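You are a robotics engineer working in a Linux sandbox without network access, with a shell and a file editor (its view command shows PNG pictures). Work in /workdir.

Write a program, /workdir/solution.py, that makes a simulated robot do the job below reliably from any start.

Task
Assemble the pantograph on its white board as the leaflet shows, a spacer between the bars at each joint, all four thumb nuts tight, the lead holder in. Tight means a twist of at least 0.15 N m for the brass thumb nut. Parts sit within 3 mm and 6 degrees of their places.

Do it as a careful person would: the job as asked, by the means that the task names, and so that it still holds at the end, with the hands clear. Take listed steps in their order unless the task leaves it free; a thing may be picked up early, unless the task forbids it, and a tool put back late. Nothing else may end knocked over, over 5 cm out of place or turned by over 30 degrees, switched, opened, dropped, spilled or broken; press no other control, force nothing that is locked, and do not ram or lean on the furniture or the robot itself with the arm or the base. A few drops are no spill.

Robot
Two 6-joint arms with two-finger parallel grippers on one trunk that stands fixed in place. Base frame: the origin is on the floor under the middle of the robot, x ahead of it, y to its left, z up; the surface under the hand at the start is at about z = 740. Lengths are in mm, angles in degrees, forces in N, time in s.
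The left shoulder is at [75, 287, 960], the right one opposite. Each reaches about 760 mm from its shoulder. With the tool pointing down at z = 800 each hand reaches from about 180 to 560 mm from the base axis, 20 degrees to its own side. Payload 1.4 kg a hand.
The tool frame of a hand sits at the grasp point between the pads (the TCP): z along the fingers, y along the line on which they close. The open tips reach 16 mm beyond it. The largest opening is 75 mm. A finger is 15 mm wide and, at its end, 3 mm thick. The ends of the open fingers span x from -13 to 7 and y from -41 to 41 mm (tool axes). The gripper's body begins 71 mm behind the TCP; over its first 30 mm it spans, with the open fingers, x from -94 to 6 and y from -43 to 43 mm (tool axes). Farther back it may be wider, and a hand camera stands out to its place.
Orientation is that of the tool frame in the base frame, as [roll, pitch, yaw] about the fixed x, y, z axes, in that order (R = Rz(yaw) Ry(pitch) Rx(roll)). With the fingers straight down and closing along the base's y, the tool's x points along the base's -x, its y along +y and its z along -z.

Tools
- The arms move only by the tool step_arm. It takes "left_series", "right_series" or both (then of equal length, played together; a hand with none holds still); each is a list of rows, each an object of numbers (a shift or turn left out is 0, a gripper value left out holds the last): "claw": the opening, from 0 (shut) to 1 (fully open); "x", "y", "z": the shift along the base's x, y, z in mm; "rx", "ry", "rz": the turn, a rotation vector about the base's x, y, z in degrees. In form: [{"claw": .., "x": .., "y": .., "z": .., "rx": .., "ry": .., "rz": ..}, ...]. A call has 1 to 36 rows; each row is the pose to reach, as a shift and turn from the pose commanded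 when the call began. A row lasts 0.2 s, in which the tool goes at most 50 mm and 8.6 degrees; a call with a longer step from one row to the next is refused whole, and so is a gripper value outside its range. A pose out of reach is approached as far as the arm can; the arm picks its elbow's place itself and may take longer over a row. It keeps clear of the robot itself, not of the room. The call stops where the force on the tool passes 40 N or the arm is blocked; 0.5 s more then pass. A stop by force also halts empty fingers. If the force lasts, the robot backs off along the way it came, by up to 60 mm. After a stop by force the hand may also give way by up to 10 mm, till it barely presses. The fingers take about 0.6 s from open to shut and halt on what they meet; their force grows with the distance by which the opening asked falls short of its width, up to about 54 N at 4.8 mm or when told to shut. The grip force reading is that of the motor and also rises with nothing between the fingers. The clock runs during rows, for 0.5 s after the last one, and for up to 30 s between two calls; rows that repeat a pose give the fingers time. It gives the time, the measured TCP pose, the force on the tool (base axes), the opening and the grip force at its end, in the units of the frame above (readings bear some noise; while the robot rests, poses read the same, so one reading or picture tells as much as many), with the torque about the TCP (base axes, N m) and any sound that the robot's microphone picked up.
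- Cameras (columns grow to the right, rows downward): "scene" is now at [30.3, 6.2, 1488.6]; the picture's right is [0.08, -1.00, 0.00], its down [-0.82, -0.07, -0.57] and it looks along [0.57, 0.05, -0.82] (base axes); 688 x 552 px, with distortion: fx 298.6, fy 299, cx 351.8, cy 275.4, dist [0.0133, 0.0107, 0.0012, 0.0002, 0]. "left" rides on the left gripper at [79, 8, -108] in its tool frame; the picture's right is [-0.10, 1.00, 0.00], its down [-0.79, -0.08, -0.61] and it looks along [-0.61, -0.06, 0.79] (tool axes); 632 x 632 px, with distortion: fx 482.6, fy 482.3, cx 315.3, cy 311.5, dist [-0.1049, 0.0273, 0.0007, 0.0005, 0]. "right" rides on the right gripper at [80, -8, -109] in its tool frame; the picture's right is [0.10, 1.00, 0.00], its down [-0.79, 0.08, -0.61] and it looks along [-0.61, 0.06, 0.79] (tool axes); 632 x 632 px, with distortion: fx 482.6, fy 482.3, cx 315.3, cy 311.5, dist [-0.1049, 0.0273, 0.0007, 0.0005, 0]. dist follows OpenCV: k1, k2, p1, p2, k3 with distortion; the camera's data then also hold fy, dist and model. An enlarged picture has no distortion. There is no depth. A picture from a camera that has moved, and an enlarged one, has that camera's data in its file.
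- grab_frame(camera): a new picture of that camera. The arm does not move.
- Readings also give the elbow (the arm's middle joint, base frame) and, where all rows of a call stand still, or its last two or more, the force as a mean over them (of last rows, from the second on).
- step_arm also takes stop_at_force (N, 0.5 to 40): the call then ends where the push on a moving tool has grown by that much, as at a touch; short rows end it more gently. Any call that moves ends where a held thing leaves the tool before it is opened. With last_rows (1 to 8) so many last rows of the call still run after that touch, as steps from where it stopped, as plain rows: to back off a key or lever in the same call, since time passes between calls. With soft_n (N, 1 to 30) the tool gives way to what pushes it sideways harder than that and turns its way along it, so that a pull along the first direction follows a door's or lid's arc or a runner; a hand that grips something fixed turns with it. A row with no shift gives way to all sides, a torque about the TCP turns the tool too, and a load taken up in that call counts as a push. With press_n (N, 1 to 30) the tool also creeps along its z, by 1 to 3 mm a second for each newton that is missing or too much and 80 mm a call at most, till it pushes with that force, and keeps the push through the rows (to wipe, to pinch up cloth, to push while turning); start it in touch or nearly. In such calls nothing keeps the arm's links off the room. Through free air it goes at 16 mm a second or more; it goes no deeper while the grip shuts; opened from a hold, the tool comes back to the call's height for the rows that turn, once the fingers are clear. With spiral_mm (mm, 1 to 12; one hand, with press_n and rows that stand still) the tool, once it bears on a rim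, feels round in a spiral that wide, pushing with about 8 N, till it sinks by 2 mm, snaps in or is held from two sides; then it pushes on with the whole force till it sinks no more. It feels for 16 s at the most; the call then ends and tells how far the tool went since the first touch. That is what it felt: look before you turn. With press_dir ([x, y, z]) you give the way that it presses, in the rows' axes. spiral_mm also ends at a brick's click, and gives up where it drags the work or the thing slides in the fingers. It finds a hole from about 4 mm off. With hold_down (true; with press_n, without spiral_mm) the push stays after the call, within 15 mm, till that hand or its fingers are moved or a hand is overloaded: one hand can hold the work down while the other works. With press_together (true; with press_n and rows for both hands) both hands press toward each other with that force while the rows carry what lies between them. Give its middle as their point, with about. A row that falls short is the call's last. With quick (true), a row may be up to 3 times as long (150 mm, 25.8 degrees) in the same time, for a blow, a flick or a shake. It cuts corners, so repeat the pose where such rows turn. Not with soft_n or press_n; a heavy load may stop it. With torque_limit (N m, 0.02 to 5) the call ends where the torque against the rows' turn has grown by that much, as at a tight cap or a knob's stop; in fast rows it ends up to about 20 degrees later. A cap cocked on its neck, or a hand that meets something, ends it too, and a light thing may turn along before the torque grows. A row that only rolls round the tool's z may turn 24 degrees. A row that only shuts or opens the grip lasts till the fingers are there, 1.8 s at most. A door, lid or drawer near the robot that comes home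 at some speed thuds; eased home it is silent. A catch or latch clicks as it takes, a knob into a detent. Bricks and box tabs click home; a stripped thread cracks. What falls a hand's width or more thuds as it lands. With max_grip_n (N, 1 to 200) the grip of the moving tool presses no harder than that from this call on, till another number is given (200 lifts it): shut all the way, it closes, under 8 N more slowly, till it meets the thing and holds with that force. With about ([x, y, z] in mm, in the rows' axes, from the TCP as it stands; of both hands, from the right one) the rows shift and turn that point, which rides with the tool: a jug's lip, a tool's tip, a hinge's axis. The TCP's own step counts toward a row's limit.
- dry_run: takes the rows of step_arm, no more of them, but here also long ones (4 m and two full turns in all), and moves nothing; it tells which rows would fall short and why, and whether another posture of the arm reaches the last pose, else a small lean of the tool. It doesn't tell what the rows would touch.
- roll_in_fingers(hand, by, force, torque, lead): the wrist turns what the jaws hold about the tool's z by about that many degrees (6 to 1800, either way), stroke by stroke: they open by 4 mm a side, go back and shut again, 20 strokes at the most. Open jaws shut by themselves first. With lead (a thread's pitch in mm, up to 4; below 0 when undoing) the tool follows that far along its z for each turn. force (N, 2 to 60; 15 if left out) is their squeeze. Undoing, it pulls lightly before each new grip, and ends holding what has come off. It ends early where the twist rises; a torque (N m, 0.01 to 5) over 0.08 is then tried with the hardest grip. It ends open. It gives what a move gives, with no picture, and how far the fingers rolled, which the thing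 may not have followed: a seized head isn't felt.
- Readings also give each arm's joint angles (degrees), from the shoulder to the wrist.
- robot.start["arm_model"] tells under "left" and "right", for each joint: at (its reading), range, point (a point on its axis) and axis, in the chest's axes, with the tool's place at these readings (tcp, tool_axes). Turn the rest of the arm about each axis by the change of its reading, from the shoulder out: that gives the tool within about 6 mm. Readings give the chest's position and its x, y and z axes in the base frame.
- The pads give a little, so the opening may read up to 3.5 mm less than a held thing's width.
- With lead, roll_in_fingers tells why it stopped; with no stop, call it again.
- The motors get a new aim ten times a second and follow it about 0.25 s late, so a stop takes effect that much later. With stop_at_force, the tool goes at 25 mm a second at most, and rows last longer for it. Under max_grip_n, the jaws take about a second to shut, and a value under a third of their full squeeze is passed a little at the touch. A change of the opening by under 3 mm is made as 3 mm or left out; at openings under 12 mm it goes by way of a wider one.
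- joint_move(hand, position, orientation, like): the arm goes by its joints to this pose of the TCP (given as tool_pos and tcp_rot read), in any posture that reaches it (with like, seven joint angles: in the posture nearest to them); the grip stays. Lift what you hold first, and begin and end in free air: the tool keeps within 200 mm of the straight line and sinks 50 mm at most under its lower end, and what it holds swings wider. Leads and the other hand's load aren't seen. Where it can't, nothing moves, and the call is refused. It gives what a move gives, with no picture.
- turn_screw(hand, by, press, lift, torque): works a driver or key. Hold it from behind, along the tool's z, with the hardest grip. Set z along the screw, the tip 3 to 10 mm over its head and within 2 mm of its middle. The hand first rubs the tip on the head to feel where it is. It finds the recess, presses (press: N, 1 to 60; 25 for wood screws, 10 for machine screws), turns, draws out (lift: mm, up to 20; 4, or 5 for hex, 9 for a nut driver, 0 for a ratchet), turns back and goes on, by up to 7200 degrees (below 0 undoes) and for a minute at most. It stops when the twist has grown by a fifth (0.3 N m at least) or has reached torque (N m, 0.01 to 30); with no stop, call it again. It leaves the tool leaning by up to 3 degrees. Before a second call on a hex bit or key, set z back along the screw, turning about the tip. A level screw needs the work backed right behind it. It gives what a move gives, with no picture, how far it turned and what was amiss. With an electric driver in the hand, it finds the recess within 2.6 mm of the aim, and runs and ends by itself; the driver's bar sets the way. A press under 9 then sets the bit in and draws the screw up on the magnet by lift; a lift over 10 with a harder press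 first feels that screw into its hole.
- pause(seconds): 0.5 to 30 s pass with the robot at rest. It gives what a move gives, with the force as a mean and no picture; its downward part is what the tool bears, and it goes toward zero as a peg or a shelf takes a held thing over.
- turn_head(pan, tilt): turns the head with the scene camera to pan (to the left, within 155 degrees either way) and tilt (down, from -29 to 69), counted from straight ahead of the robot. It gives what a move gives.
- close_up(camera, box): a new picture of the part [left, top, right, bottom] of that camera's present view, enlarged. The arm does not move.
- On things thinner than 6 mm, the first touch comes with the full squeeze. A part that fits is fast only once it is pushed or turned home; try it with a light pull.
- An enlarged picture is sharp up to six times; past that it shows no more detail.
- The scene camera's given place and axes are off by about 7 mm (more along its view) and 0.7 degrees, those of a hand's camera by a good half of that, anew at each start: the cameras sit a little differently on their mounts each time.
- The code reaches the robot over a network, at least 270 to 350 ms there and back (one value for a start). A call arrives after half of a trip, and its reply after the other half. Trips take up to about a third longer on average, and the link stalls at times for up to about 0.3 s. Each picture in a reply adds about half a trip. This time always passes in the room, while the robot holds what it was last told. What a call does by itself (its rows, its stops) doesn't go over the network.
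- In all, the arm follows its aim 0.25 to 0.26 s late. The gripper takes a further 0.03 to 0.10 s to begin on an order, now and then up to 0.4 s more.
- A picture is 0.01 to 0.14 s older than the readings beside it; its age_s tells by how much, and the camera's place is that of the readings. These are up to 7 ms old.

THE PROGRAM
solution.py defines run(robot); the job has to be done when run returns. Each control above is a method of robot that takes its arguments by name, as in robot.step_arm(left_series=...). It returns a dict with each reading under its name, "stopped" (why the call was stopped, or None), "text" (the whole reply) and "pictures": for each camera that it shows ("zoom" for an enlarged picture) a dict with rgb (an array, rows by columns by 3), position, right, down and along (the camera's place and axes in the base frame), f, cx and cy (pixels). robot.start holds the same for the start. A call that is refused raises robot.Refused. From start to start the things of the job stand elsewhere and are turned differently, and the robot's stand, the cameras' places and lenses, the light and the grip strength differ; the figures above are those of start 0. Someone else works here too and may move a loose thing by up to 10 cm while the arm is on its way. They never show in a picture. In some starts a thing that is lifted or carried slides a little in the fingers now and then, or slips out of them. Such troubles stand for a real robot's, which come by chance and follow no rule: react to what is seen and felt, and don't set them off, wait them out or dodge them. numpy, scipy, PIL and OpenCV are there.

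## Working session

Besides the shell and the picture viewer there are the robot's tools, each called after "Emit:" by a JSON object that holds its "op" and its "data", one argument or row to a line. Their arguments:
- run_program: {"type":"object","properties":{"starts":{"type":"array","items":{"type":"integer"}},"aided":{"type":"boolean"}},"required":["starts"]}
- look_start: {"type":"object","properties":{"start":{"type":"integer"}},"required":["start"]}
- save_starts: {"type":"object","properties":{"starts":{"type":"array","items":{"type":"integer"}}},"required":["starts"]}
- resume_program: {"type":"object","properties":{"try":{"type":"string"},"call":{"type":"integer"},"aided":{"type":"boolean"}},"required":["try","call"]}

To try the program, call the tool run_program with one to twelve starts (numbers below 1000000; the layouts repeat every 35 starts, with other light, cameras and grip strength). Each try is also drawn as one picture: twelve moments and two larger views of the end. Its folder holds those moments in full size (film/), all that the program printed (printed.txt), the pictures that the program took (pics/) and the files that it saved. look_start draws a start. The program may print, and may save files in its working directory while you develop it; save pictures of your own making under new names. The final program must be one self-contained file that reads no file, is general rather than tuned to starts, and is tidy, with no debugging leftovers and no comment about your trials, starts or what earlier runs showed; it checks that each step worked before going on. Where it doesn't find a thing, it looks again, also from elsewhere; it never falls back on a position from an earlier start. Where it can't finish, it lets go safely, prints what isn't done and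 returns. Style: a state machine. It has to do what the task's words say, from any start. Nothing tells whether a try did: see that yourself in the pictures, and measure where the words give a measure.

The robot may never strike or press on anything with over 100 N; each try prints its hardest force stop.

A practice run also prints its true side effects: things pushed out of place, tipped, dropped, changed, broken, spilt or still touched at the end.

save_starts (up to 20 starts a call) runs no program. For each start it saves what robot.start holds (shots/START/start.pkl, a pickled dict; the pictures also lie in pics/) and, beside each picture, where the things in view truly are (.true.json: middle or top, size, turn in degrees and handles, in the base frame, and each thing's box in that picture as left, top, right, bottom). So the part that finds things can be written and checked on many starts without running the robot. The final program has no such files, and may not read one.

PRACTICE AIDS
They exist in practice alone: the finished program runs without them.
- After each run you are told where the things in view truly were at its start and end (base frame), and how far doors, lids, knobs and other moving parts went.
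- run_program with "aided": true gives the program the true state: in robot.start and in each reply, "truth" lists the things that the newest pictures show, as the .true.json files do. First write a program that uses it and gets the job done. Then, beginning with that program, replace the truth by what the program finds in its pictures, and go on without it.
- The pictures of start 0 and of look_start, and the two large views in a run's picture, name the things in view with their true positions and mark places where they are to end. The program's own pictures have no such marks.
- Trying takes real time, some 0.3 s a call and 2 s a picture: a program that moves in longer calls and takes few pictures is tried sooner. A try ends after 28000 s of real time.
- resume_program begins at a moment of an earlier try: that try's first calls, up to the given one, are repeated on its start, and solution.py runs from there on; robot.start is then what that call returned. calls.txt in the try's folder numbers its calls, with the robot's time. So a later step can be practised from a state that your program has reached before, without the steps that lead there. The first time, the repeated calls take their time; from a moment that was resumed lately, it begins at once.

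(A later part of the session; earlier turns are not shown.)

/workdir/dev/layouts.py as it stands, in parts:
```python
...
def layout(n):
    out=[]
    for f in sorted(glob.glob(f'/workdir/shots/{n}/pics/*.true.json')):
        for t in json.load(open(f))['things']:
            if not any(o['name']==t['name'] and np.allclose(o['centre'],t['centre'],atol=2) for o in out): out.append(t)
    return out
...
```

```bash
cd /workdir/dev; cat arm.py e2lib.py harness.py
```

```text
FINGER_NEAR, FINGER_TIP, FULL_OPENING = 5.5, 16.0, 75.0
FINGER_SLICES = ((16.0, -4.5, 2.6), (-10.3, -27.0, 7.3), (-35.0, -52.0, 16.5), (-54.0, -96.0, 26.0))
ERROR_MEAN = np.r_[0, 0, 0, 0, -1.4, 0, np.zeros(6), 0, 0.04, 0.1, 0.2, 0.2, 0, np.zeros(6)]
ERROR_SIGMA = np.r_[9, 9, 5, 0.7, 0.7, 1.0, 1, 1.5, 1.5, 3, 3, 4, 1e-3, 0.04, 0.1, 0.3, 0.4, 1e-3, 1, 1, 1, 0.4, 0.4, 0.4]


@functools.lru_cache(maxsize=64)
def gripper_shape(gap, side=0):
    """The fingers and their body in the tool's frame; given a side, the wrist and the camera too."""
    shape = Shape()
    for s in (1, -1):
        for lower, upper in zip(FINGER_SLICES, FINGER_SLICES[1:]):
            shape.hull([[x, s * (gap / 2 + y), z] for z, far, thick in (lower, upper)
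                        for x in (FINGER_NEAR, far) for y in (0, thick)])
    half = max(gap / 2 + 27, 46)
    shape.block([-97, -half, -92], [7, half, -54])
    if not side:
        return shape
    shape.block([-96, -30, -150], [-14, 30, -92])
    shape.block([-125, -50, -275], [0, 50, -145]).block([-20, 8 * side - 6, -127], [80, 8 * side + 6, -111])
    return shape.hull([[x, 8 * side + y, z] for x, z in ((70, -115), (88, -101), (102, -119), (84, -133))
                       for y in (-13, 13)])


def finger_outline(gap):
    """The edges of the fingertips as the hand's own camera sees them."""
    shape = Shape()
    for s in (1, -1):
        points = [[FINGER_NEAR, s * (gap / 2 + y), z] for z, y in ((13.7, 3.0), (-10.3, 7.3), (-19.3, 10.7))]
            shape.line(a, b, EX)
        for _ in range(8):
            shape.line([FINGER_NEAR, s * (gap / 2 + 1.55), 15.95], [FINGER_NEAR, s * (gap / 2 + 2.05), 15.95], EX)
    return shape


class Arm:
    """One arm. All poses given to it and by it are true ones; it learns how they differ from its readings."""

    def __init__(self, robot, hand):
        self.robot, self.hand = robot, hand
        self.read = forward(hand, np.delete(robot.start["arm_model"][hand]["at"], 2))
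        self.aim = self.read.copy()
        self.told_mount = inv(self.read) @ View(robot.start["pictures"][hand]).told
        self.mount = self.told_mount.copy()
        self.lens = View(robot.start["pictures"][hand])
        self.error, self.samples = ERROR_MEAN.copy(), []
        self.play = np.zeros(6)
        self.gap = robot.start[hand + "_finger_gap"]
        self.force, self.torque, self.squeeze = np.zeros(3), np.zeros(3), 0.0
        self.reply = robot.start

    def modelled(self, read, error):
        q, _ = inverse(self.hand, read)
        bent = forward(self.hand, q + error[6:12] + error[12:18] * gravity_loads(self.hand, q))
        change = difference(bent, forward(self.hand, q))
        return twist(pose(None, arm_base(self.hand)), error[:6]) @ displaced(read, change) @ displaced(np.eye(4), error[18:])

    def actual(self, read):
        return displaced(self.modelled(read, self.error), self.play)

    def reading_for(self, T, rounds=3):
        read = T
        for _ in range(rounds):
            read = displaced(read, difference(T, self.actual(read)))
        return read

    @property
    def pose(self):
        return self.actual(self.read)

    @property
    def target(self):
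        return self.actual(self.aim)

    @property
    def shape(self):
        return gripper_shape(round(self.gap), SIDE[self.hand])

    @property
    def cover(self):
        return gripper_shape(round(self.gap)), self.pose, 1.0

    def learn(self, read, measured, spread):
        """Adds a measured tool pose to the calibration and solves it anew."""
        self.samples.append((read, measured, 1 / np.hypot([0.8, 0.8, 0.45, 0.14, 0.14, 0.14], spread)))
        for _ in range(2):
            rows, misses = [], []
            for seen, true, weight in self.samples:
                here = self.modelled(seen, self.error)
                miss = difference(true, here) * weight
                trust = 1.0 if len(self.samples) < 5 else 1 / math.sqrt(1 + (miss @ miss) / 30)
                rows.append(trust * weight[:, None] * np.column_stack(
                    [difference(self.modelled(seen, self.error + 0.01 * e), here) / 0.01 for e in np.eye(24)]))
                misses.append(trust * miss)
            J, prior = np.concatenate(rows), np.diag(ERROR_SIGMA ** -2.0)
            self.error = self.error + np.linalg.solve(
                J.T @ J + prior, J.T @ np.concatenate(misses) - prior @ (self.error - ERROR_MEAN))
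        self.play = np.zeros(6)

    def reach_margin(self, T):
        """How far a pose lies within the arm's reach: about millimetres or degrees, below 0 outside it."""
        q, spare = inverse(self.hand, self.reading_for(T, 2))
        return min(spare, np.min(q - JOINT_LOW), np.min(JOINT_HIGH - q))

    def note(self, reply):
        self.reply = reply
        angles = reply[self.hand + "_tcp_rot"]
        self.read = pose(turn(2, angles[2]) @ turn(1, angles[1]) @ turn(0, angles[0]), reply[self.hand + "_tool_pos"])
        self.gap, self.squeeze = reply[self.hand + "_finger_gap"], reply[self.hand + "_grip_force"]
        self.force, self.torque = np.array(reply[self.hand + "_wrist_force"]), np.array(reply[self.hand + "_ft_torque"])

    def play_rows(self, poses, gaps=None, **options):
        """Runs poses as rows, 36 a call. Returns why it was stopped, or None."""
        longest = np.array([45.0, 8.0]) * (3 if options.get("quick") else 1)
        steps, last = [], self.aim
        for T, gap in zip(poses, np.broadcast_to(np.nan if gaps is None else gaps, len(poses))):
            change = difference(self.reading_for(T), last)
            count = max(1, math.ceil(max(np.linalg.norm(change.reshape(2, 3), axis=1) / longest)))
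            steps += [(displaced(last, change * (k + 1) / count), gap) for k in range(count)]
            last = steps[-1][0]
        reads, gaps = zip(*steps)
        for first in range(0, len(reads), 36):
            rows = []
            for read, gap in zip(reads[first:first + 36], gaps[first:first + 36]):
                row = dict(zip(("x", "y", "z", "rx", "ry", "rz"), map(float, difference(read, self.aim))))
                rows.append(row if np.isnan(gap) else dict(row, claw=float(np.clip(gap / FULL_OPENING, 0, 1))))
            self.note(self.robot.step_arm(**{self.hand + "_series": rows}, **options))
            self.aim = reads[first + len(rows) - 1]
            if self.reply["stopped"] or "out of reach" in self.reply["text"]:
                self.aim = self.read.copy()
                return self.reply["stopped"] or "out of reach"
        return None

    def move(self, T, speed=120.0, gap=None, hold=0, **options):
        """Goes straight to a pose, at about that many millimetres a second."""
        start = self.target
        change = difference(T, start)
        count = math.ceil(max(np.linalg.norm(change[:3]) / (0.2 * speed), np.linalg.norm(change[3:]) / 5.0, 1e-3))
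        shares = np.arange(1, count + 1) / count
        if count > 3:
            shares = 0.5 * shares + 0.25 * (1 - np.cos(np.pi * shares))
        return self.play_rows([displaced(start, change * k) for k in shares] + [T] * hold, gap, **options)

    def resync(self):
        """Rests in free air, where the arm comes to its aim, and so learns what that aim is."""
        self.play_rows([self.target] * 10)
        self.aim = self.read.copy()

    def grip(self, gap, rows=1, **options):
        return self.play_rows([self.target] * rows, gap, **options)

    def look(self, point=None, span=70.0):
        """A picture from the hand's camera, enlarged round a point if one is given."""
        self.lens.camera = self.pose @ self.mount
        view = take_picture(self.robot, self.hand, self.lens, point, span)
        self.read = view.told @ inv(self.told_mount)
        view.camera = self.pose @ self.mount
        return view


def take_picture(robot, camera, lens, point, span):
    if point is None:
        return View(robot.grab_frame(camera=camera)["pictures"][camera])
    half = np.clip(span / 2 * lens.scale(point), lens.size[0] / 12, lens.size[0] / 2 - 1) * lens.size / lens.size[0]
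    centre = np.clip(lens.project(point), half, lens.size - half)
    box = [int(round(v)) for v in (*(centre - half), *(centre + half))]
    return View(robot.close_up(camera=camera, box=box)["pictures"]["zoom"])
def board_things(B):
    return [(BOARD_SHAPE, B)] + [(POCKET, B @ pose(None, [*SPOTS[k], 0])) for k in SPOTS if k != 'anchor']
BOARD_SHAPE, POCKET = make_board(), make_pocket()

def joint_path(a, T, step=5):
    q0=inverse(a.hand,a.aim)[0]; q1=inverse(a.hand,a.reading_for(T))[0]
    n=int(np.abs(q1-q0).max()/step)+3
    a.play_rows([a.actual(forward(a.hand,q0+(q1-q0)*k/n)) for k in range(1,n+1)])

def park(a):
    s=SIDE[a.hand]; joint_path(a,pose(tool_rot(62*s,10),[180,525*s,975]))

def find_mount(a):
    shots=[]
    for gap in (FULL_OPENING, 20.0):
        a.grip(gap,5)
        v=a.look(apply(a.pose,[5,0,3]),gap+50)
        v.camera=a.told_mount
        shots.append((v,[(finger_outline(a.gap),np.eye(4))],()))
    F=pose(a.told_mount[:3,:3],[FINGER_NEAR,0,10])
    G=grid((9,0.5),(9,0.5),(9,2.25),(0,1),(0,1),(0,1))
    s=sum(search_edges(v,th,F,G,blur=2.5) for v,th,_ in shots)
    f=fit_edges(shots,F,np.array([5,5,5,.4,.4,.4]),start=G[s.argmax()],reach=(8,6,4,3,2,2))
    a.mount=inv(f.motion)@a.told_mount
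    log(a.hand,'mount',f.vector,f.spread,f.support,f.count)
    for i,(v,th,_) in enumerate(shots): overlay(v,moved(th,f.motion),name=f'f{i}')

def sight(a,things,wide):
    v=a.look()
    cov=[a.cover]
    F=pose(v.camera[:3,:3],a.pose[:3,3])
    G=grid((22,2),(22,2),(8,8),(0,1),(0,1),(6,2)) if wide else grid((8,1),(8,1),(0,8),(0,1),(0,1),(2,1))
    s=search_edges(v,things,F,G,cov,blur=3.0 if wide else 2.0,limit=150)
    fits=[fit_edges([(v,things,cov)],F,np.array([9,9,9,5,5,5.]),start=G[k],reach=(14,10,8,6,4,3,2,2) if wide else (8,6,4,3,2,2)) for k in np.argsort(-s)[:4 if wide else 2]]
    f=max(fits,key=lambda f:f.support)
    T=inv(f.motion)@a.pose
    log(a.hand,'sight',difference(T,a.pose),f.spread,f.support,f.count)
    overlay(v,moved(things,f.motion),cov)
    return T,f

def aimed(a,p,yaw,pitch):
    return pose(tool_rot(heading(np.asarray(p)-arm_base(a.hand))+yaw,pitch),p)

def calibrate(a,B,first=True):
    s=SIDE[a.hand]; th=board_things(B)
    plan=[((0,20*s,85),0,5),((-50,-60*s,60),35,15),((-50,-30*s,60),-40,-10),((-10,0,55),0,35),((40,40*s,60),-30,20),((40,0,70),30,25),((20,60*s,70),70,0),((20,60*s,70),-70,0)]
    for i,(p,yaw,pitch) in enumerate(plan):
        p=apply(B,p)
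        for pt in np.arange(pitch,50,5):
            T=aimed(a,p,yaw,pt)
            if a.reach_margin(T)>5: break
        else:
            log('skip',i); continue
        if i==0 and first: joint_path(a,shifted(T,[0,0,70])); a.move(T); find_mount(a); a.grip(75,4)
        else: a.move(T,hold=2)
        M,f=sight(a,th,i<2)
        if f.support>0.5: a.learn(a.read,M,2*f.spread)
    log(a.error)

def status(a,tag):
    log(tag,'pos',a.pose[:3,3],'lag',difference(a.read,a.aim),'F',a.force,'T',a.torque,'gap',a.gap,a.squeeze)

def truth(name):
    return [t for t in SPY.last_truth if name in t['name']]


PIVOT,SPACER,NUT=make_pivot(),make_spacer(),make_nut()

def find(a,shape,T,sigma,span=70,search=None,others=(),tag=''):
    v=a.look(apply(T,shape.solids[0][1]),span)
    cov=[a.cover]+list(others)
    G=grid((6,0.5),(6,0.5),(0,1),(0,1),(0,1),(0,1)) if search is None else search
    s=search_edges(v,[(shape,T)],T,G,cov,blur=2.5)
    f=fit_edges([(v,[(shape,T)],cov)],T,np.array(sigma,float),start=G[s.argmax()],reach=(8,6,4,3,2,2))
    log('find',tag,f.vector,f.spread,f.support,f.count)
    overlay(v,[(shape,f.motion@T)],cov)
    return f.motion@T

def settle(a,T,tol=0.5,n=5):
    a.move(T,speed=40,hold=1)
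    out=[]
    for _ in range(n):
        e=difference(a.pose,T); out.append(e[:3])
        if np.linalg.norm(e[:2])<tol and abs(e[2])<1.5: break
        if np.linalg.norm(e[:3])>3: a.aim=a.read.copy(); a.move(T,hold=1); continue
        a.play_rows([shifted(a.target,-0.7*e[:3])]*2)
    log('settle',*out)

def gripped_at(a,point,yaw,pitch,tool):
    T=aimed(a,point,yaw,pitch)
    return shifted(T,-T[:3,:3]@np.array(tool,float))

def pick(a,shape,P,height,tool,gap,pitch,sigma,name):
    T=gripped_at(a,apply(P,[0,0,height]),0,pitch,tool)
    a.move(shifted(a.target,[0,0,max(0,850-a.target[2,3])]))
    a.move(shifted(T,[0,0,850-T[2,3]]),gap=gap)
    settle(a,shifted(T,[0,0,32]),3)
    P=find(a,shape,P,sigma,tag=name)
    T=gripped_at(a,apply(P,[0,0,height]),0,pitch,tool)
    settle(a,T,1.0)
    a.grip(0,1); status(a,'shut')
    H=inv(a.pose)@P
    a.move(shifted(T,[0,0,40]),speed=60,hold=1); status(a,'lifted')
    P=find(a,shape,a.pose@H,[2,2,1,3,3,sigma[5]],span=55,search=grid((2,0.4),(2,0.4),(0,1),(0,1),(0,1),(0,1)),tag=name+' held')
    H2=inv(a.pose)@P
    log('held',H2[:3,3],difference(H2,H))
    a.move(shifted(T,[0,0,850-T[2,3]]))
    return H2

def fix(a,things):
    v=a.look()
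    cov=[a.cover]+things[1]
    F=pose(v.camera[:3,:3],a.pose[:3,3])
    f=fit_edges([(v,things[0],cov)],F,np.array([1.5,1.5,1.5,.3,.3,.3]),reach=(10,8,6,4,3,2,2))
    T=inv(f.motion)@a.pose
    log('fix',difference(T,a.pose),f.spread,f.support,f.count)
    overlay(v,moved(things[0],f.motion),cov)
    a.play=a.play+difference(T,a.pose)

def about(T,axis,angle,dz=0.0):
    return pose(None,[axis[0],axis[1],dz])@flat(0,0,0,angle)@pose(None,[-axis[0],-axis[1],0])@T

def nut_truth():
    return [(t['centre'],t['yaw'],t['tilt'],t['foot_top_z']) for t in SPY.last_truth if ('nut' in t['name'] or 'black' in t['name']) and t['centre'][1]>0]
import io as _io
import pickle as _pickle
import time as _time


class Spy:
    """Dev only: counts calls, keeps a log, saves and loads checkpoints."""
    def __init__(self, robot, calls=0):
        self._robot, self.calls, self.start, self.Refused = robot, calls, robot.start, robot.Refused
        self.file = open("log.txt", "a")
        self.raw = open("raw.txt", "a")
        self.now = robot.start.get("time_s", 0)
        self.truth = {}
        self.see(robot.start)

    def see(self, reply):
        self.now = reply.get("time_s", self.now)
        if "truth" in reply:
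            self.last_truth = reply["truth"]

    def __getattr__(self, name):
        if name.startswith("__"):
        method = getattr(self._robot, name)
        def call(**k):
            self.calls += 1
            reply = method(**k)
            self.see(reply)
            plain = ("time_s", "chest", "head pan") + tuple(h + k for h in ("left", "right") for k in (
                "_tool_pos", "_tcp_rot", "_wrist_force", "_mean force", "_ft_torque", "_finger_gap", "_grip_force", "_joint angles", "_elbow", " joints allow"))
            odd = [l for l in reply["text"].split("\n") if l.strip() and not l.startswith(plain + ("stops so far",))] if name not in ("grab_frame", "close_up") else []
            if odd:
                log("TEXT", name, odd)
            hands = [h for h in ("left", "right") if h + "_series" in k or k.get("hand") == h]
            print(self.calls, self.now, name, {q: (len(v) if q.endswith("series") else v) for q, v in k.items()},
                  *[reply.get(h + q) for h in hands for q in ("_tool_pos", "_tcp_rot", "_wrist_force", "_ft_torque", "_finger_gap", "_grip_force")], file=self.raw, flush=True)
            return reply
        return call


def log(*a):
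    np.set_printoptions(suppress=True, linewidth=200, precision=2)
    a = [round(float(v), 2) if isinstance(v, (float, np.floating)) else v for v in a]
    print(f"[{SPY.calls} {SPY.now:.0f}s]", *a, file=SPY.file, flush=True)


def save_state(obj, tag):
    class P(_pickle.Pickler):
        def persistent_id(self, o):
            if isinstance(o, Spy):
                return "robot"
            if isinstance(o, type) and globals().get(o.__name__) is o and o.__module__ == Spy.__module__:
                return o.__name__
            if isinstance(o, np.ndarray) and o.ndim == 3 and o.shape[0] > 400:
                return "image"
    with open(f"state_{SPY.calls:04d}_{tag}.pkl", "wb") as f:
        P(f).dump(obj)


def load_state(path):
    class U(_pickle.Unpickler):
        def persistent_load(self, key):
            return SPY if key == "robot" else None if key == "image" else globals()[key]
    return U(open(path, "rb")).load()


def spy(robot, calls=0):
    global SPY
    SPY = Spy(robot, calls)
    return SPY


def overlay(view, things, covers=(), name=""):
    img = ((view.rgb / 255.) ** 0.7 * 255).astype(np.uint8)
    for u in view.project(visible_edges(view, things, covers)[0]):
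        cv2.circle(img, (int(u[0] * 16), int(u[1] * 16)), 10, (255, 0, 255), -1, cv2.LINE_AA, 4)
    cv2.imwrite(f"ov_{SPY.calls:04d}{name}.jpg", img[..., ::-1])
```

```bash
cd /workdir; cat src/lib.py src/t_survey.py dev/layouts.py; python3 dev/layouts.py; ls runs; cat dev/e5.py dev/e6.py dev/e7.py dev/e8.py dev/e9.py
```

```text
import os,json,glob,pickle,sys,time
from PIL import Image
sys.path.insert(0,'/workdir/dev')
from mont import mont
from layouts import layout
D='/workdir/src'
for _f in open(D+'/order.txt').read().split():
    exec(compile(open(D+'/'+_f).read(),_f,'exec'))
np.set_printoptions(suppress=True,linewidth=170,precision=2)
def loadfile(f):
    p=json.load(open(f[:-4]+'.json')); p['rgb']=np.array(Image.open(f).convert('RGB')); return p
def loadpic(run,n):
    return loadfile(glob.glob(f'/workdir/runs/{run}*/pics/{n:03d}_*.png')[0])
def draw(view,bodies,covers=(),up=1,img=None,col=(255,0,255),gamma=0.8):
    if img is None:
        img=cv2.resize(((view.rgb/255.)**gamma*255).astype(np.uint8),None,fx=up,fy=up,interpolation=cv2.INTER_CUBIC)
    if bodies:
        p=view.project(visible_edges(view,bodies,covers)[0])
        for u in (p+0.5)*up-0.5: cv2.circle(img,(int(u[0]*16),int(u[1]*16)),10,col,-1,cv2.LINE_AA,4)
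    return img
SURVEYS=(0,1,3,4,5,7,9,12,13,19,25,32)
def survey_pics(s):
    return [loadfile(f) for f in sorted(glob.glob(f'/workdir/runs/008_start{s}/pics/*.png'))[-4:]]
import sys; sys.path.insert(0,'/workdir/src')
import lib
from lib import *
class Fake:
    def __init__(s,n): s.p=survey_pics(n); s.k=0
    def grab_frame(s,camera): s.k=0; return {'pictures':{'scene':s.p[0]}}
    def close_up(s,camera,box): s.k+=1; return {'pictures':{'zoom':s.p[[0,1,2,3,1][s.k]]}}
VERB=len(sys.argv)>1 and sys.argv[1]=='v'
lib.log=lambda *a: VERB and print(*[round(float(v),2) if isinstance(v,(float,np.floating)) else v for v in a])
lib.overlay=lambda *a,**k:None
def survey(n):
    sc=Scene(Fake(n)); sc.survey(); return sc
if __name__=='__main__':
  imgs=[]
  for n in [int(a) for a in sys.argv[2:]] or SURVEYS:
    t=time.time(); sc=survey(n); t=time.time()-t
    L=layout(n); tb=[t for t in L if t['name']=='pantograph board'][0]; br=[t for t in L if 'brown' in t['name']][0]['centre']
    # align my world to the truth by mats
    a=np.array([sc.mats[RACK][:2,3],sc.board[:2,3]]); 
    toT=flat(br[0],br[1]+30,MAT_TOP)@inv(sc.mats[RACK])
    bad=[]
    for th in L:
        if 'board' in th['name']: continue
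        ps=[p for p in sc.parts if p.pose is not None and p.kind.name.split()[-1]==th['name'].split()[-1] and (p.kind.name.split()[0] in th['name'])]
        def c(p):
            s=p.kind.shape.skin; return apply(toT@p.pose,(s.min(0)+s.max(0))/2)
        if not ps: bad.append(('MISSING',th['name'],th['centre'])); continue
        p=min(ps,key=lambda p:norm(c(p)-th['centre'])); e=c(p)-th['centre']
        if norm(e)>2.5 or abs(tilt(p.pose)-th['tilt'])>3: bad.append((th['name'],th['centre'],e.round(1).tolist(),th['tilt'],round(tilt(p.pose))))
    print(n,'t',round(t,1),'front',round(sc.front-sc.mats[RACK][0,3]),'missing',[p.kind.name for p in sc.missing()],*bad,sep=' ')
    v=View.of(survey_pics(n)[3]); v.camera=sc.correction@v.camera
    imgs.append(draw(v,[p.body for p in sc.parts if p.pose is not None],up=2)[120:1000,330:1250])
    pickle.dump((sc.board,list(sc.mats.values()),sc.leaflet,sc.front,[p.pose for p in sc.parts]),open(f'/tmp/scene{n}.pkl','wb'))
  mont(imgs,min(4,len(imgs)),scale=0.52 if len(imgs)>2 else 1)
import json,glob,numpy as np
def layout(n):
    out=[]
    for f in sorted(glob.glob(f'/workdir/shots/{n}/pics/*.true.json')):
        for t in json.load(open(f))['things']:
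            if not any(o['name']==t['name'] and np.allclose(o['centre'],t['centre'],atol=2) for o in out): out.append(t)
    return out
if __name__=='__main__':
    for n in range(35):
        L=layout(n)
        b=[t for t in L if t['name']=='pantograph board'][0]
        br=[t for t in L if t['name']=='long brown bar']
        lf=[t for t in L if 'leaf' in t['name']]
        print(n,len(L),'B',b['centre'][:2],b['yaw']+90,'br',br[0]['centre'][:2] if br else None,'lf',[(t['centre'],t['size'],t['yaw'],t['tilt']) for t in lf],[(t['name'][0],int(t['centre'][0]),int(t['centre'][1]),t['tilt']) for t in L if ('pivot' in t['name'] and 'board' not in t['name'] or 'socket' in t['name']) and t['tilt']>3])
0 16 B [565.0, 92.0] -5.0 br [553.0, 375.0] lf [] [('b', 652, -384, 90)]
1 16 B [431.0, 106.0] -2.0 br [403.0, 375.0] lf [] [('b', 401, -47, 71)]
2 16 B [485.0, 139.0] 2.0 br [503.0, 425.0] lf [] []
3 16 B [502.0, 156.0] -1.0 br [503.0, 425.0] lf [] [('b', 577, -2, 72)]
4 16 B [569.0, 102.0] 1.0 br [553.0, 375.0] lf [] [('b', 510, -54, 71)]
5 16 B [471.0, 57.0] 0.0 br [453.0, 325.0] lf [] [('b', 382, -107, 77), ('b', 458, -101, 74)]
6 16 B [467.0, 80.0] -1.0 br [453.0, 375.0] lf [] [('b', 639, -161, 90)]
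7 16 B [408.0, 180.0] 1.0 br [403.0, 475.0] lf [] [('b', 595, -63, 90)]
8 16 B [459.0, 94.0] -3.0 br [453.0, 375.0] lf [] [('b', 550, -378, 90)]
9 16 B [568.0, -5.0] 0.0 br [553.0, 275.0] lf [] [('b', 720, -226, 28), ('b', 426, -148, 90)]
10 16 B [430.0, 3.0] 2.0 br [453.0, 275.0] lf [] [('b', 258, -418, 90)]
11 16 B [586.0, 90.0] 3.0 br [553.0, 375.0] lf [] [('b', 361, -170, 90)]
12 16 B [420.0, 148.0] 5.0 br [403.0, 425.0] lf [] [('b', 580, -31, 63), ('b', 394, -332, 90)]
13 16 B [568.0, 145.0] 0.0 br [553.0, 425.0] lf [] [('b', 667, -5, 67)]
14 16 B [469.0, 150.0] 0.0 br [503.0, 425.0] lf [] [('b', 689, -250, 90), ('b', 686, -165, 90)]
15 16 B [494.0, 2.0] 3.0 br [503.0, 275.0] lf [] [('b', 528, -152, 72)]
16 16 B [520.0, 2.0] -1.0 br [503.0, 275.0] lf [] [('b', 557, -150, 67)]
17 16 B [440.0, 194.0] -3.0 br [453.0, 475.0] lf [] [('r', 390, -280, 90)]
18 16 B [526.0, 50.0] 2.0 br [503.0, 325.0] lf [] [('b', 682, -164, 90)]
19 16 B [438.0, 43.0] 0.0 br [453.0, 325.0] lf [] [('b', 620, -267, 26)]
20 16 B [450.0, 52.0] -1.0 br [453.0, 325.0] lf [] [('b', 511, -102, 70)]
21 16 B [449.0, 89.0] 0.0 br [453.0, 375.0] lf [] [('b', 648, -254, 90)]
22 16 B [480.0, 201.0] 4.0 br [453.0, 475.0] lf [] []
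23 16 B [533.0, -5.0] 2.0 br [553.0, 275.0] lf [] []
24 16 B [491.0, 159.0] -1.0 br [503.0, 425.0] lf [] [('b', 577, -1, 74)]
25 16 B [527.0, 36.0] -3.0 br [553.0, 325.0] lf [] [('b', 694, -98, 90), ('r', 530, -435, 90)]
26 16 B [446.0, 89.0] -1.0 br [453.0, 375.0] lf [] []
27 16 B [480.0, 96.0] 6.0 br [503.0, 375.0] lf [] [('b', 690, -175, 90), ('b', 685, -121, 90)]
28 16 B [398.0, 0.0] 3.0 br [403.0, 275.0] lf [] [('b', 368, -475, 90)]
29 16 B [498.0, 139.0] -3.0 br [503.0, 425.0] lf [] []
30 16 B [536.0, 99.0] -1.0 br [503.0, 375.0] lf [] []
31 16 B [428.0, 90.0] 2.0 br [403.0, 375.0] lf [] []
32 16 B [419.0, -15.0] 1.0 br [453.0, 275.0] lf [] [('b', 631, -194, 58)]
33 16 B [514.0, 152.0] 2.0 br [503.0, 425.0] lf [] [('b', 468, -1, 69)]
34 16 B [532.0, -5.0] 3.0 br [503.0, 275.0] lf [] [('b', 507, -490, 90)]
003_start9
004_start9
005_start10
006_start10
007_start10
007_start3
008_start0
008_start1
008_start12
008_start13
008_start19
008_start25
008_start3
008_start32
008_start4
008_start5
008_start7
008_start9
009_start31
010_start31
011_start31
012_start31
013_start31
014_start31
015_start31
016_start31
017_start31
018_start31
019_start31
020_start31
def run(robot):
    robot=spy(robot,66)
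    arms,B=load_state('/workdir/runs/010_start31/state_0066_cal.pkl')
    a=arms['right']
    a.move(shifted(a.target,[0,0,20])); status(a,'moved'); log(list(a.reply))
    T=aimed(a,[400,-20,820],0,15)
    a.resync(); a.move(T); a.resync(); a.move(T,hold=8); status(a,'start')
    lag=lambda: difference(a.read,a.aim)[:3]
    rng=np.random.default_rng(0)
    for k in range(6):
        P=shifted(T,rng.normal(0,10,3)); out=[]
        a.move(P,speed=50,hold=1); out.append(lag())
        for _ in range(2): a.play_rows([P]*2); out.append(lag())
        a.play_rows([P]*10); out.append(lag())
        log('hold',*out)
    for k in range(5):
        P=shifted(T,rng.normal(0,10,3)); out=[]
        a.move(P,speed=50,hold=1); e=difference(a.pose,P)[:3]; out.append(e)
        for _ in range(3):
            a.play_rows([shifted(a.target,-e)]*2); e=difference(a.pose,P)[:3]; out.append(e)
        log('corr',*out)
    for speed in (2.5,8):
        a.move(T,speed=50,hold=8); out=[lag()]
        for d in range(1,6):
            a.move(shifted(T,[0,0,-2*d]),speed=speed); out.append(lag())
        log('descend',speed,*out)
    for size in (0.3,0.7):
        a.move(T,speed=50,hold=8); out=[lag()]
        for d in (1,2,3,2,1):
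            a.play_rows([shifted(T,[size*d,0,0])]*2); out.append(lag())
        log('steps',size,*out)
    log(a.reply['text'][:0]); a.move(shifted(T,[0,0,200])); status(a,'high'); log(list(a.reply))
def run(robot):
    robot=spy(robot,91)
    arms,B,H,goal=load_state('/workdir/runs/014_start31/state_0091_over.pkl')
    a=arms['right']
    T=goal@inv(H)
    T2=pose(T[:3,:3],[*a.target[:2,3],T[2,3]])
    for d in (3,0,-3,-6,-9,-13,-18):
        a.move(shifted(T2,[0,0,d]),speed=8,hold=2); status(a,f'down{d}'); log(difference(a.pose@H,goal))
        if d in (-3,-9,-18):
            a.look(apply(goal,[0,0,15]),55); log([t for t in truth('black') if t['centre'][1]>0])
    a.move(shifted(T2,[0,0,0]),speed=20,hold=2); status(a,'relaxed')
    a.move(shifted(T2,[0,0,4]),speed=20,hold=2); status(a,'pull')
    a.look(apply(goal,[0,0,15]),55); log([t for t in truth('black') if t['centre'][1]>0])
    a.move(shifted(T2,[0,0,0]),speed=20)
    a.grip(26,2); a.move(shifted(T,[0,0,45]),speed=60)
    P=find(a,PIVOT,goal,[1,1,3,2,2,2],span=70,search=grid((1,.5),(1,.5),(5,.5),(0,1),(0,1),(0,1)),tag='left'); log([t for t in truth('black') if t['centre'][1]>0])
    save_state((arms,B,goal),'pivot')
def run(robot):
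    robot=spy(robot,108)
    arms,B,goal=load_state('/workdir/runs/015_start31/state_0108_pivot.pkl')
    B[2,3]+=4; goal[2,3]+=4
    for a in arms.values(): a.error[2]+=4; a.play[:]=0
    robot.pause(seconds=1.3)
    a=arms['right']
    for y in (-125,-180,-235):
        H=pick(a,NUT,flat(298,y,749),8.5,(0.5,0,11),38,12,[4,4,4,0.01,0.01,0.01],'nut')
        a.move(shifted(a.target,[20,100,0]))
        if a.gap>15: break
    tip=apply(goal,[0,0,47])
    def best(yaw):
        return min([flat(*tip,y)@inv(H) for y in range(0,360,5)],key=lambda T:abs(inverse('right',T)[0][5]-yaw))
    T=best(0)
    a.move(shifted(T,[0,0,850-T[2,3]])); settle(a,shifted(T,[0,0,10]),2)
    fix(a,(board_things(B)+[(PIVOT,goal)],[(NUT,a.pose@H,1.0)]))
    P=find(a,PIVOT,goal,[1,1,.3,.01,.01,2],span=70,search=np.zeros((1,6)),others=[(NUT,a.pose@H,1.0)],tag='stud')
    N=find(a,NUT,a.pose@H,[1,1,1,1,1,.01],span=50,search=np.zeros((1,6)),tag='nut')
    H=inv(a.pose)@N; log('tilt',tilt(N))
    tip=apply(P,[0,0,47]); T=best(0)
    settle(a,shifted(T,[0,0,2.5]))
    save_state((arms,B,goal,H,T,tip),'nutover')
    T2=pose(T[:3,:3],[*a.target[:2,3],T[2,3]])
    for d in (-1,-3,-5,-8):
        a.move(shifted(T2,[0,0,d]),speed=8); status(a,f'down{d}'); log(difference(a.pose,T))
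    a.look(a.pose[:3,3],70); log(nut_truth())
    a.move(shifted(T2,[0,0,-5]),speed=8)
    save_state((arms,B,goal,H,T,tip),'nut')
    T2=shifted(T2,[0,0,-5])
    for k in range(3):
        a.play_rows([about(T2,tip,-30*k-6*i) for i in range(1,6)]); status(a,'turn')
    a.look(a.pose[:3,3],70); log(nut_truth())
    a.grip(33,2); a.move(about(T2,tip,-90,3))
    a.look(a.pose[:3,3],70); log(nut_truth())
    save_state((arms,B,goal,H,T,tip),'turned')
def run(robot):
    robot=spy(robot,144)
    arms,B,goal,H,T,tip=load_state('/workdir/runs/017_start31/state_0144_turned.pkl')
    a=arms['right']
    z=790.0
    def at(angle,z,pitch):
        return gripped_at(a,[tip[0],tip[1],z+8.5],angle,pitch,(0.5,0,11))
    now=-90
    for k in range(18):
        pitch,half=(12,95)
        step=(8 if k<2 else 20)
        n=int(abs(half-now)/step)+1
        a.play_rows([at(now+(half-now)*i/n,z,pitch) for i in range(1,n+1)]+[at(half,z,pitch)]*2,34,quick=step>8); e1=difference(a.pose,at(half,z,pitch))[:3]
        a.grip(0,1,max_grip_n=200 if k<3 else 25); e2=difference(a.pose,at(half,z,pitch))[:3]
        n=24 if k<4 else 12
        why=a.play_rows([at(half-2*half*i/n,z-0.5*i/n,pitch) for i in range(1,n+1)],torque_limit=0.25,quick=n<24)
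        log(k,e1,e2); status(a,'turned'); now=-half; z-=0.53
        if why:
            log('stopped',heading(-a.pose[:3,0])-heading(tip-arm_base('right')))
            a.grip(34,1); a.look(a.pose[:3,3],70); log(nut_truth()); break
        a.grip(34,1)
        if k%3==0:
            a.look(a.pose[:3,3],70); log(nut_truth())
            nz=[t[3][0] for t in nut_truth() if t[3][1]-t[3][0]<20]
            if nz and abs(nz[0]-z)>1: z=nz[0]
    save_state((arms,B,goal,H,T,tip),'turned')
def run(robot):
    robot=spy(robot,188)
    arms,B,goal,H,T,tip=load_state('/workdir/runs/019_start31/state_0197_turned.pkl')
    a=arms['right']
    a.note(robot.pause(seconds=1)); a.aim=a.read.copy()
    z=784.3
    def at(angle,pitch=12,dz=0):
        return gripped_at(a,[tip[0],tip[1],z+8.5+dz],angle,pitch,(0.5,0,11))
    def ang(): return heading(-a.pose[:3,0])-heading(tip-arm_base('right'))
    def brief(tag): log(tag,'ang',ang(),'lagrot',difference(a.read,a.aim)[5],'T',a.torque,'F',a.force,a.squeeze)
    def sweep(a0,a1,step,pitch=12,dz=0,**k):
        n=max(1,int(round(abs(a1-a0)/step)))
        return a.play_rows([at(a0+(a1-a0)*i/n,pitch,dz) for i in range(1,n+1)],**k)
    sweep(-95,95,20,gaps=34,quick=True); a.play_rows([at(95)]*2); a.grip(0,1,max_grip_n=30)
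    sweep(95,-45,8); brief('fast'); now=-45
    while now>-110:
        sweep(now,now-4,4); now-=4; brief('in')
        if a.torque[2]>0.26: break
    a.look(a.pose[:3,3],70); log(nut_truth())
    a.grip(34,1); brief('open'); a.look(a.pose[:3,3],70); log(nut_truth())
    sweep(now,-20,8); now=-20; a.grip(0,1); brief('regrip')
    for k in range(9):
        sweep(now,now+3,3); now+=3; brief('undo')
    sweep(now,now+40,8); now+=40; brief('undone')
    why=sweep(now,now-80,4,torque_limit=0.12); brief('limit .12'); now=ang()
    a.grip(34,1); a.look(a.pose[:3,3],70); log(nut_truth())
    a.move(at(-20,12)); a.move(at(-20,42),hold=2); a.grip(0,1); brief('regrip 42'); now=-20
    sweep(now,now+60,6,42); now+=60; brief('undone')
    sweep(now,now-30,6,42); now-=30; brief('free')
    why=sweep(now,now-60,4,42,torque_limit=0.12); brief('limit .12'); now=ang()
    for k in range(4):
        sweep(now,now-3,3,42); now-=3; brief('more')
        if a.torque[2]>0.3: break
    a.grip(34,1); a.look(a.pose[:3,3],70); log(nut_truth())
```

View /workdir/start0/pics/000_scene.png

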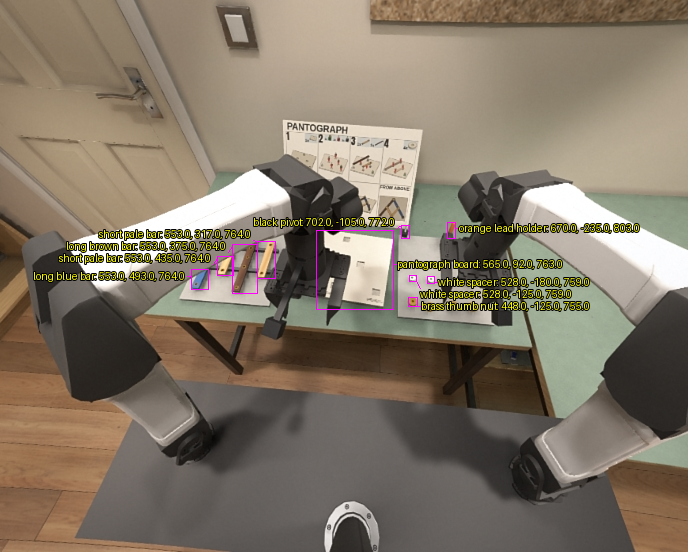

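```bash
cd /workdir; cat runs/020_start31/log.txt | cut -c1-260 | head -70; ls runs/020_start31; python3 -c "
import sys; sys.path.insert(0,'dev')
from layouts import layout
for t in layout(0): print({k:v for k,v in t.items() if k not in ('box',)})
" | cut -c1-260
```

```text
[193 390s] fast ang -44.27 lagrot 0.61 T [ 0.   -0.05  0.04] F [2.4 0.6 0.9] 26.2
[194 391s] in ang -48.46 lagrot 0.46 T [ 0.03 -0.04  0.07] F [-2.3 -4.1 -0.5] 26.1
[195 392s] in ang -52.65 lagrot 0.23 T [-0.01 -0.02  0.03] F [-0.8 -2.3 -0.4] 26.9
[196 393s] in ang -56.53 lagrot 0.41 T [-0.03 -0.04  0.02] F [-1.1 -2.4  0.7] 26.4
[197 394s] in ang -60.52 lagrot 0.43 T [ 0.   -0.04  0.03] F [-2.3 -4.5 -0.4] 26.2
[198 395s] in ang -64.72 lagrot 0.22 T [-0.03 -0.01  0.04] F [ 1.3 -0.9  0. ] 26.9
[199 396s] in ang -68.61 lagrot 0.36 T [-0.02 -0.03  0.06] F [ 0.1 -1.8  0.6] 25.9
[200 398s] in ang -72.5 lagrot 0.46 T [-0.02  0.    0.05] F [ 1.2 -0.6  1.3] 26.3
[201 399s] in ang -76.8 lagrot 0.2 T [-0.07  0.01  0.06] F [2.5 1.  1.1] 26.0
[202 400s] in ang -80.43 lagrot 0.54 T [ 0.   -0.01  0.02] F [-0.8 -3.1  0.4] 26.2
[203 401s] in ang -84.34 lagrot 0.65 T [-0.01 -0.04  0.11] F [-1.4 -2.8 -0.2] 25.9
[204 402s] in ang -88.34 lagrot 0.64 T [ 0.   -0.07  0.15] F [-2.3 -4.6 -0.2] 26.1
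[205 403s] in ang -92.26 lagrot 0.73 T [-0.04  0.    0.15] F [2.  1.4 0.5] 26.5
[206 404s] in ang -95.98 lagrot 1.02 T [-0.02  0.03  0.21] F [ 3.8  4.2 -0.3] 25.9
[207 405s] in ang -99.81 lagrot 1.14 T [ 0.01 -0.05  0.23] F [-0.9 -1.9  0.1] 26.0
[208 406s] in ang -103.73 lagrot 1.25 T [ 0.01 -0.05  0.23] F [-1.3 -2.5 -0.2] 26.2
[209 408s] in ang -107.57 lagrot 1.42 T [ 0.05 -0.02  0.28] F [-2.9 -5.2 -0.5] 26.2
[210 408s] [([344.0, 87.0, 774.0], 179.0, 2, [750.0, 798.0]), ([344.0, 87.0, 791.0], -78.0, 2, [784.0, 798.0])]
[211 409s] open ang -108.68 lagrot 0.36 T [-0.01 -0.05 -0.02] F [-0.1 -1.1 -0.1] 0.0
[212 409s] [([345.0, 87.0, 773.0], -179.0, 0, [750.0, 797.0]), ([345.0, 87.0, 790.0], -76.0, 0, [784.0, 797.0])]
[214 417s] regrip ang -20.1 lagrot -0.1 T [-0.02 -0.03 -0.02] F [1.1 2.  0.2] 26.3
[215 418s] undo ang -17.52 lagrot -0.57 T [-0.02  0.01 -0.07] F [2.2 2.  0.2] 26.0
[216 419s] undo ang -15.44 lagrot -1.51 T [ 0.    0.02 -0.22] F [ 1.4  3.  -0.3] 26.8
[217 420s] undo ang -12.57 lagrot -1.61 T [ 0.01 -0.04 -0.2 ] F [-2.4 -3.5  0.4] 25.7
[218 421s] undo ang -9.59 lagrot -1.6 T [-0.07  0.01 -0.23] F [1.2 0.9 0.6] 26.5
[219 422s] undo ang -6.62 lagrot -1.59 T [-0.03 -0.04 -0.27] F [1.1 2.  0.3] 26.1
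[220 423s] undo ang -3.26 lagrot -1.27 T [-0.01 -0.02 -0.2 ] F [-2.8 -4.3 -0.7] 26.1
[221 424s] undo ang -0.09 lagrot -1.14 T [-0.01 -0.09 -0.2 ] F [-2.3 -5.  -0.6] 25.9
[222 426s] undo ang 2.68 lagrot -1.34 T [ 0.03 -0.04 -0.15] F [-1.5 -0.4 -0.6] 25.9
[223 427s] undo ang 6.44 lagrot -0.64 T [-0.08  0.   -0.12] F [3.2 3.8 0.8] 25.6
[224 430s] undone ang 46.76 lagrot -0.31 T [ 0.01  0.01 -0.08] F [2.2 4.9 0.1] 26.1
[225 434s] TEXT step_arm ['stopped in row 14 (right hand): the torque grew by the amount asked; the commanded pose is now the measured one']
[225 434s] limit .12 ang -5.24 lagrot 0.0 T [-0.04  0.03 -0.02] F [0.3 2.3 0. ] 26.0
[227 436s] [([345.0, 87.0, 773.0], -179.0, 0, [750.0, 797.0]), ([345.0, 87.0, 790.0], -64.0, 0, [784.0, 797.0])]
[230 442s] regrip 42 ang -20.22 lagrot -0.02 T [ 0.02 -0.02  0.  ] F [-0.4 -0.3 -0.8] 25.7
[231 444s] undone ang 39.5 lagrot -0.3 T [-0.01 -0.05 -0.05] F [-3.2 -2.1 -0.2] 32.1
[232 446s] free ang 10.33 lagrot 0.36 T [-0.04 -0.02  0.07] F [ 1.4  1.7 -0.2] 32.0
[233 450s] TEXT step_arm ['stopped in row 10 (right hand): the torque grew by the amount asked; the commanded pose is now the measured one']
[233 450s] limit .12 ang -25.16 lagrot 0.0 T [-0.05 -0.02  0.04] F [0.3 0.4 0. ] 32.1
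[234 451s] more ang -27.28 lagrot 0.67 T [0.02 0.   0.18] F [-1.3 -2.3  0.6] 31.8
[235 452s] more ang -30.09 lagrot 0.88 T [0.11 0.09 0.19] F [-2.  -4.5  2.9] 31.8
[236 454s] more ang -33.17 lagrot 0.85 T [-0.09  0.08  0.23] F [0.3 0.3 1.4] 32.2
[237 455s] more ang -36.09 lagrot 1.09 T [0.03 0.   0.33] F [ 0.9 -0.8  0.3] 31.6
[239 456s] [([345.0, 87.0, 773.0], -179.0, 0, [750.0, 797.0]), ([345.0, 87.0, 790.0], -76.0, 0, [784.0, 797.0])]
calls.txt
film
film.png
log.txt
pics
printed.txt
raw.txt
solution.py
{'name': 'pantograph board', 'centre': [565.0, 92.0, 763.0], 'size': [296.0, 250.0, 46.0], 'yaw': -95.0, 'tilt': 0, 'foot_top_z': [740.0, 786.0]}
{'name': 'long brown bar', 'centre': [553.0, 375.0, 764.0], 'size': [243.0, 22.0, 6.0], 'yaw': 0.0, 'tilt': 0, 'foot_top_z': [761.0, 767.0]}
{'name': 'short pale bar', 'centre': [553.0, 435.0, 764.0], 'size': [135.0, 22.0, 6.0], 'yaw': 0.0, 'tilt': 0, 'foot_top_z': [761.0, 767.0]}
{'name': 'long blue bar', 'centre': [553.0, 493.0, 764.0], 'size': [243.0, 22.0, 6.0], 'yaw': 0.0, 'tilt': 0, 'foot_top_z': [761.0, 767.0]}
{'name': 'short pale bar', 'centre': [553.0, 317.0, 764.0], 'size': [135.0, 22.0, 6.0], 'yaw': 0.0, 'tilt': 0, 'foot_top_z': [761.0, 767.0]}
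{'name': 'black pivot', 'centre': [652.0, -384.0, 750.0], 'size': [20.0, 20.0, 47.0], 'yaw': 115.0, 'tilt': 90, 'foot_top_z': [740.0, 760.0]}
{'name': 'white spacer', 'centre': [528.0, -125.0, 759.0], 'size': [20.0, 20.0, 4.0], 'yaw': -90.0, 'tilt': 0, 'foot_top_z': [757.0, 761.0]}
{'name': 'black pivot', 'centre': [547.0, -333.0, 772.0], 'size': [20.0, 20.0, 47.0], 'yaw': 102.0, 'tilt': 0, 'foot_top_z': [749.0, 796.0]}
{'name': 'white spacer', 'centre': [528.0, -180.0, 759.0], 'size': [20.0, 20.0, 4.0], 'yaw': -90.0, 'tilt': 0, 'foot_top_z': [757.0, 761.0]}
{'name': 'black pivot', 'centre': [702.0, -105.0, 772.0], 'size': [20.0, 20.0, 47.0], 'yaw': -12.0, 'tilt': 0, 'foot_top_z': [749.0, 796.0]}
{'name': 'white spacer', 'centre': [528.0, -235.0, 759.0], 'size': [20.0, 20.0, 4.0], 'yaw': -90.0, 'tilt': 0, 'foot_top_z': [757.0, 761.0]}
{'name': 'red tracer pivot', 'centre': [631.0, -240.0, 772.0], 'size': [20.0, 20.0, 47.0], 'yaw': -93.0, 'tilt': 0, 'foot_top_z': [749.0, 796.0]}
{'name': 'white spacer', 'centre': [528.0, -290.0, 759.0], 'size': [20.0, 20.0, 4.0], 'yaw': -90.0, 'tilt': 0, 'foot_top_z': [757.0, 761.0]}
{'name': 'green pencil socket', 'centre': [654.0, -296.0, 769.0], 'size': [20.0, 20.0, 41.0], 'yaw': -69.0, 'tilt': 0, 'foot_top_z': [749.0, 790.0]}
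{'name': 'orange lead holder', 'centre': [670.0, -235.0, 803.0], 'size': [12.0, 12.0, 100.0], 'yaw': -90.0, 'tilt': 1, 'foot_top_z': [753.0, 853.0]}
{'name': 'brass thumb nut', 'centre': [448.0, -125.0, 755.0], 'size': [25.0, 25.0, 13.0], 'yaw': -90.0, 'tilt': 0, 'foot_top_z': [749.0, 762.0]}
```

```bash
cd /workdir/src; (timeout 570 python3 t_survey.py q 0 1 3 4 5 7 > /tmp/sv1.txt 2>&1 &) ; timeout 570 python3 t_survey.py q 9 12 13 19 25 32 > /tmp/sv2.txt 2>&1; sleep 15; cat /tmp/sv1.txt /tmp/sv2.txt
```

```text
0 t 34.5 front -199 missing []
1 t 33.4 front -196 missing []
3 t 35.5 front -197 missing []
4 t 47.7 front -192 missing []
5 t 37.5 front -196 missing []
7 t 36.0 front -194 missing []
9 t 35.9 front -194 missing []
12 t 50.2 front -194 missing [] ('black pivot', [580.0, -31.0, 759.0], [-2.5, -0.1, 3.5], 63, 63)
13 t 39.8 front -196 missing [] ('black pivot', [533.0, -276.0, 772.0], [12.4, -6.4, -12.9], 0, 90)
19 t 36.4 front -199 missing []
25 t 35.4 front -192 missing []
32 t 36.8 front -194 missing [] ('black pivot', [631.0, -194.0, 760.0], [-1.7, 1.0, 2.6], 58, 60)
```

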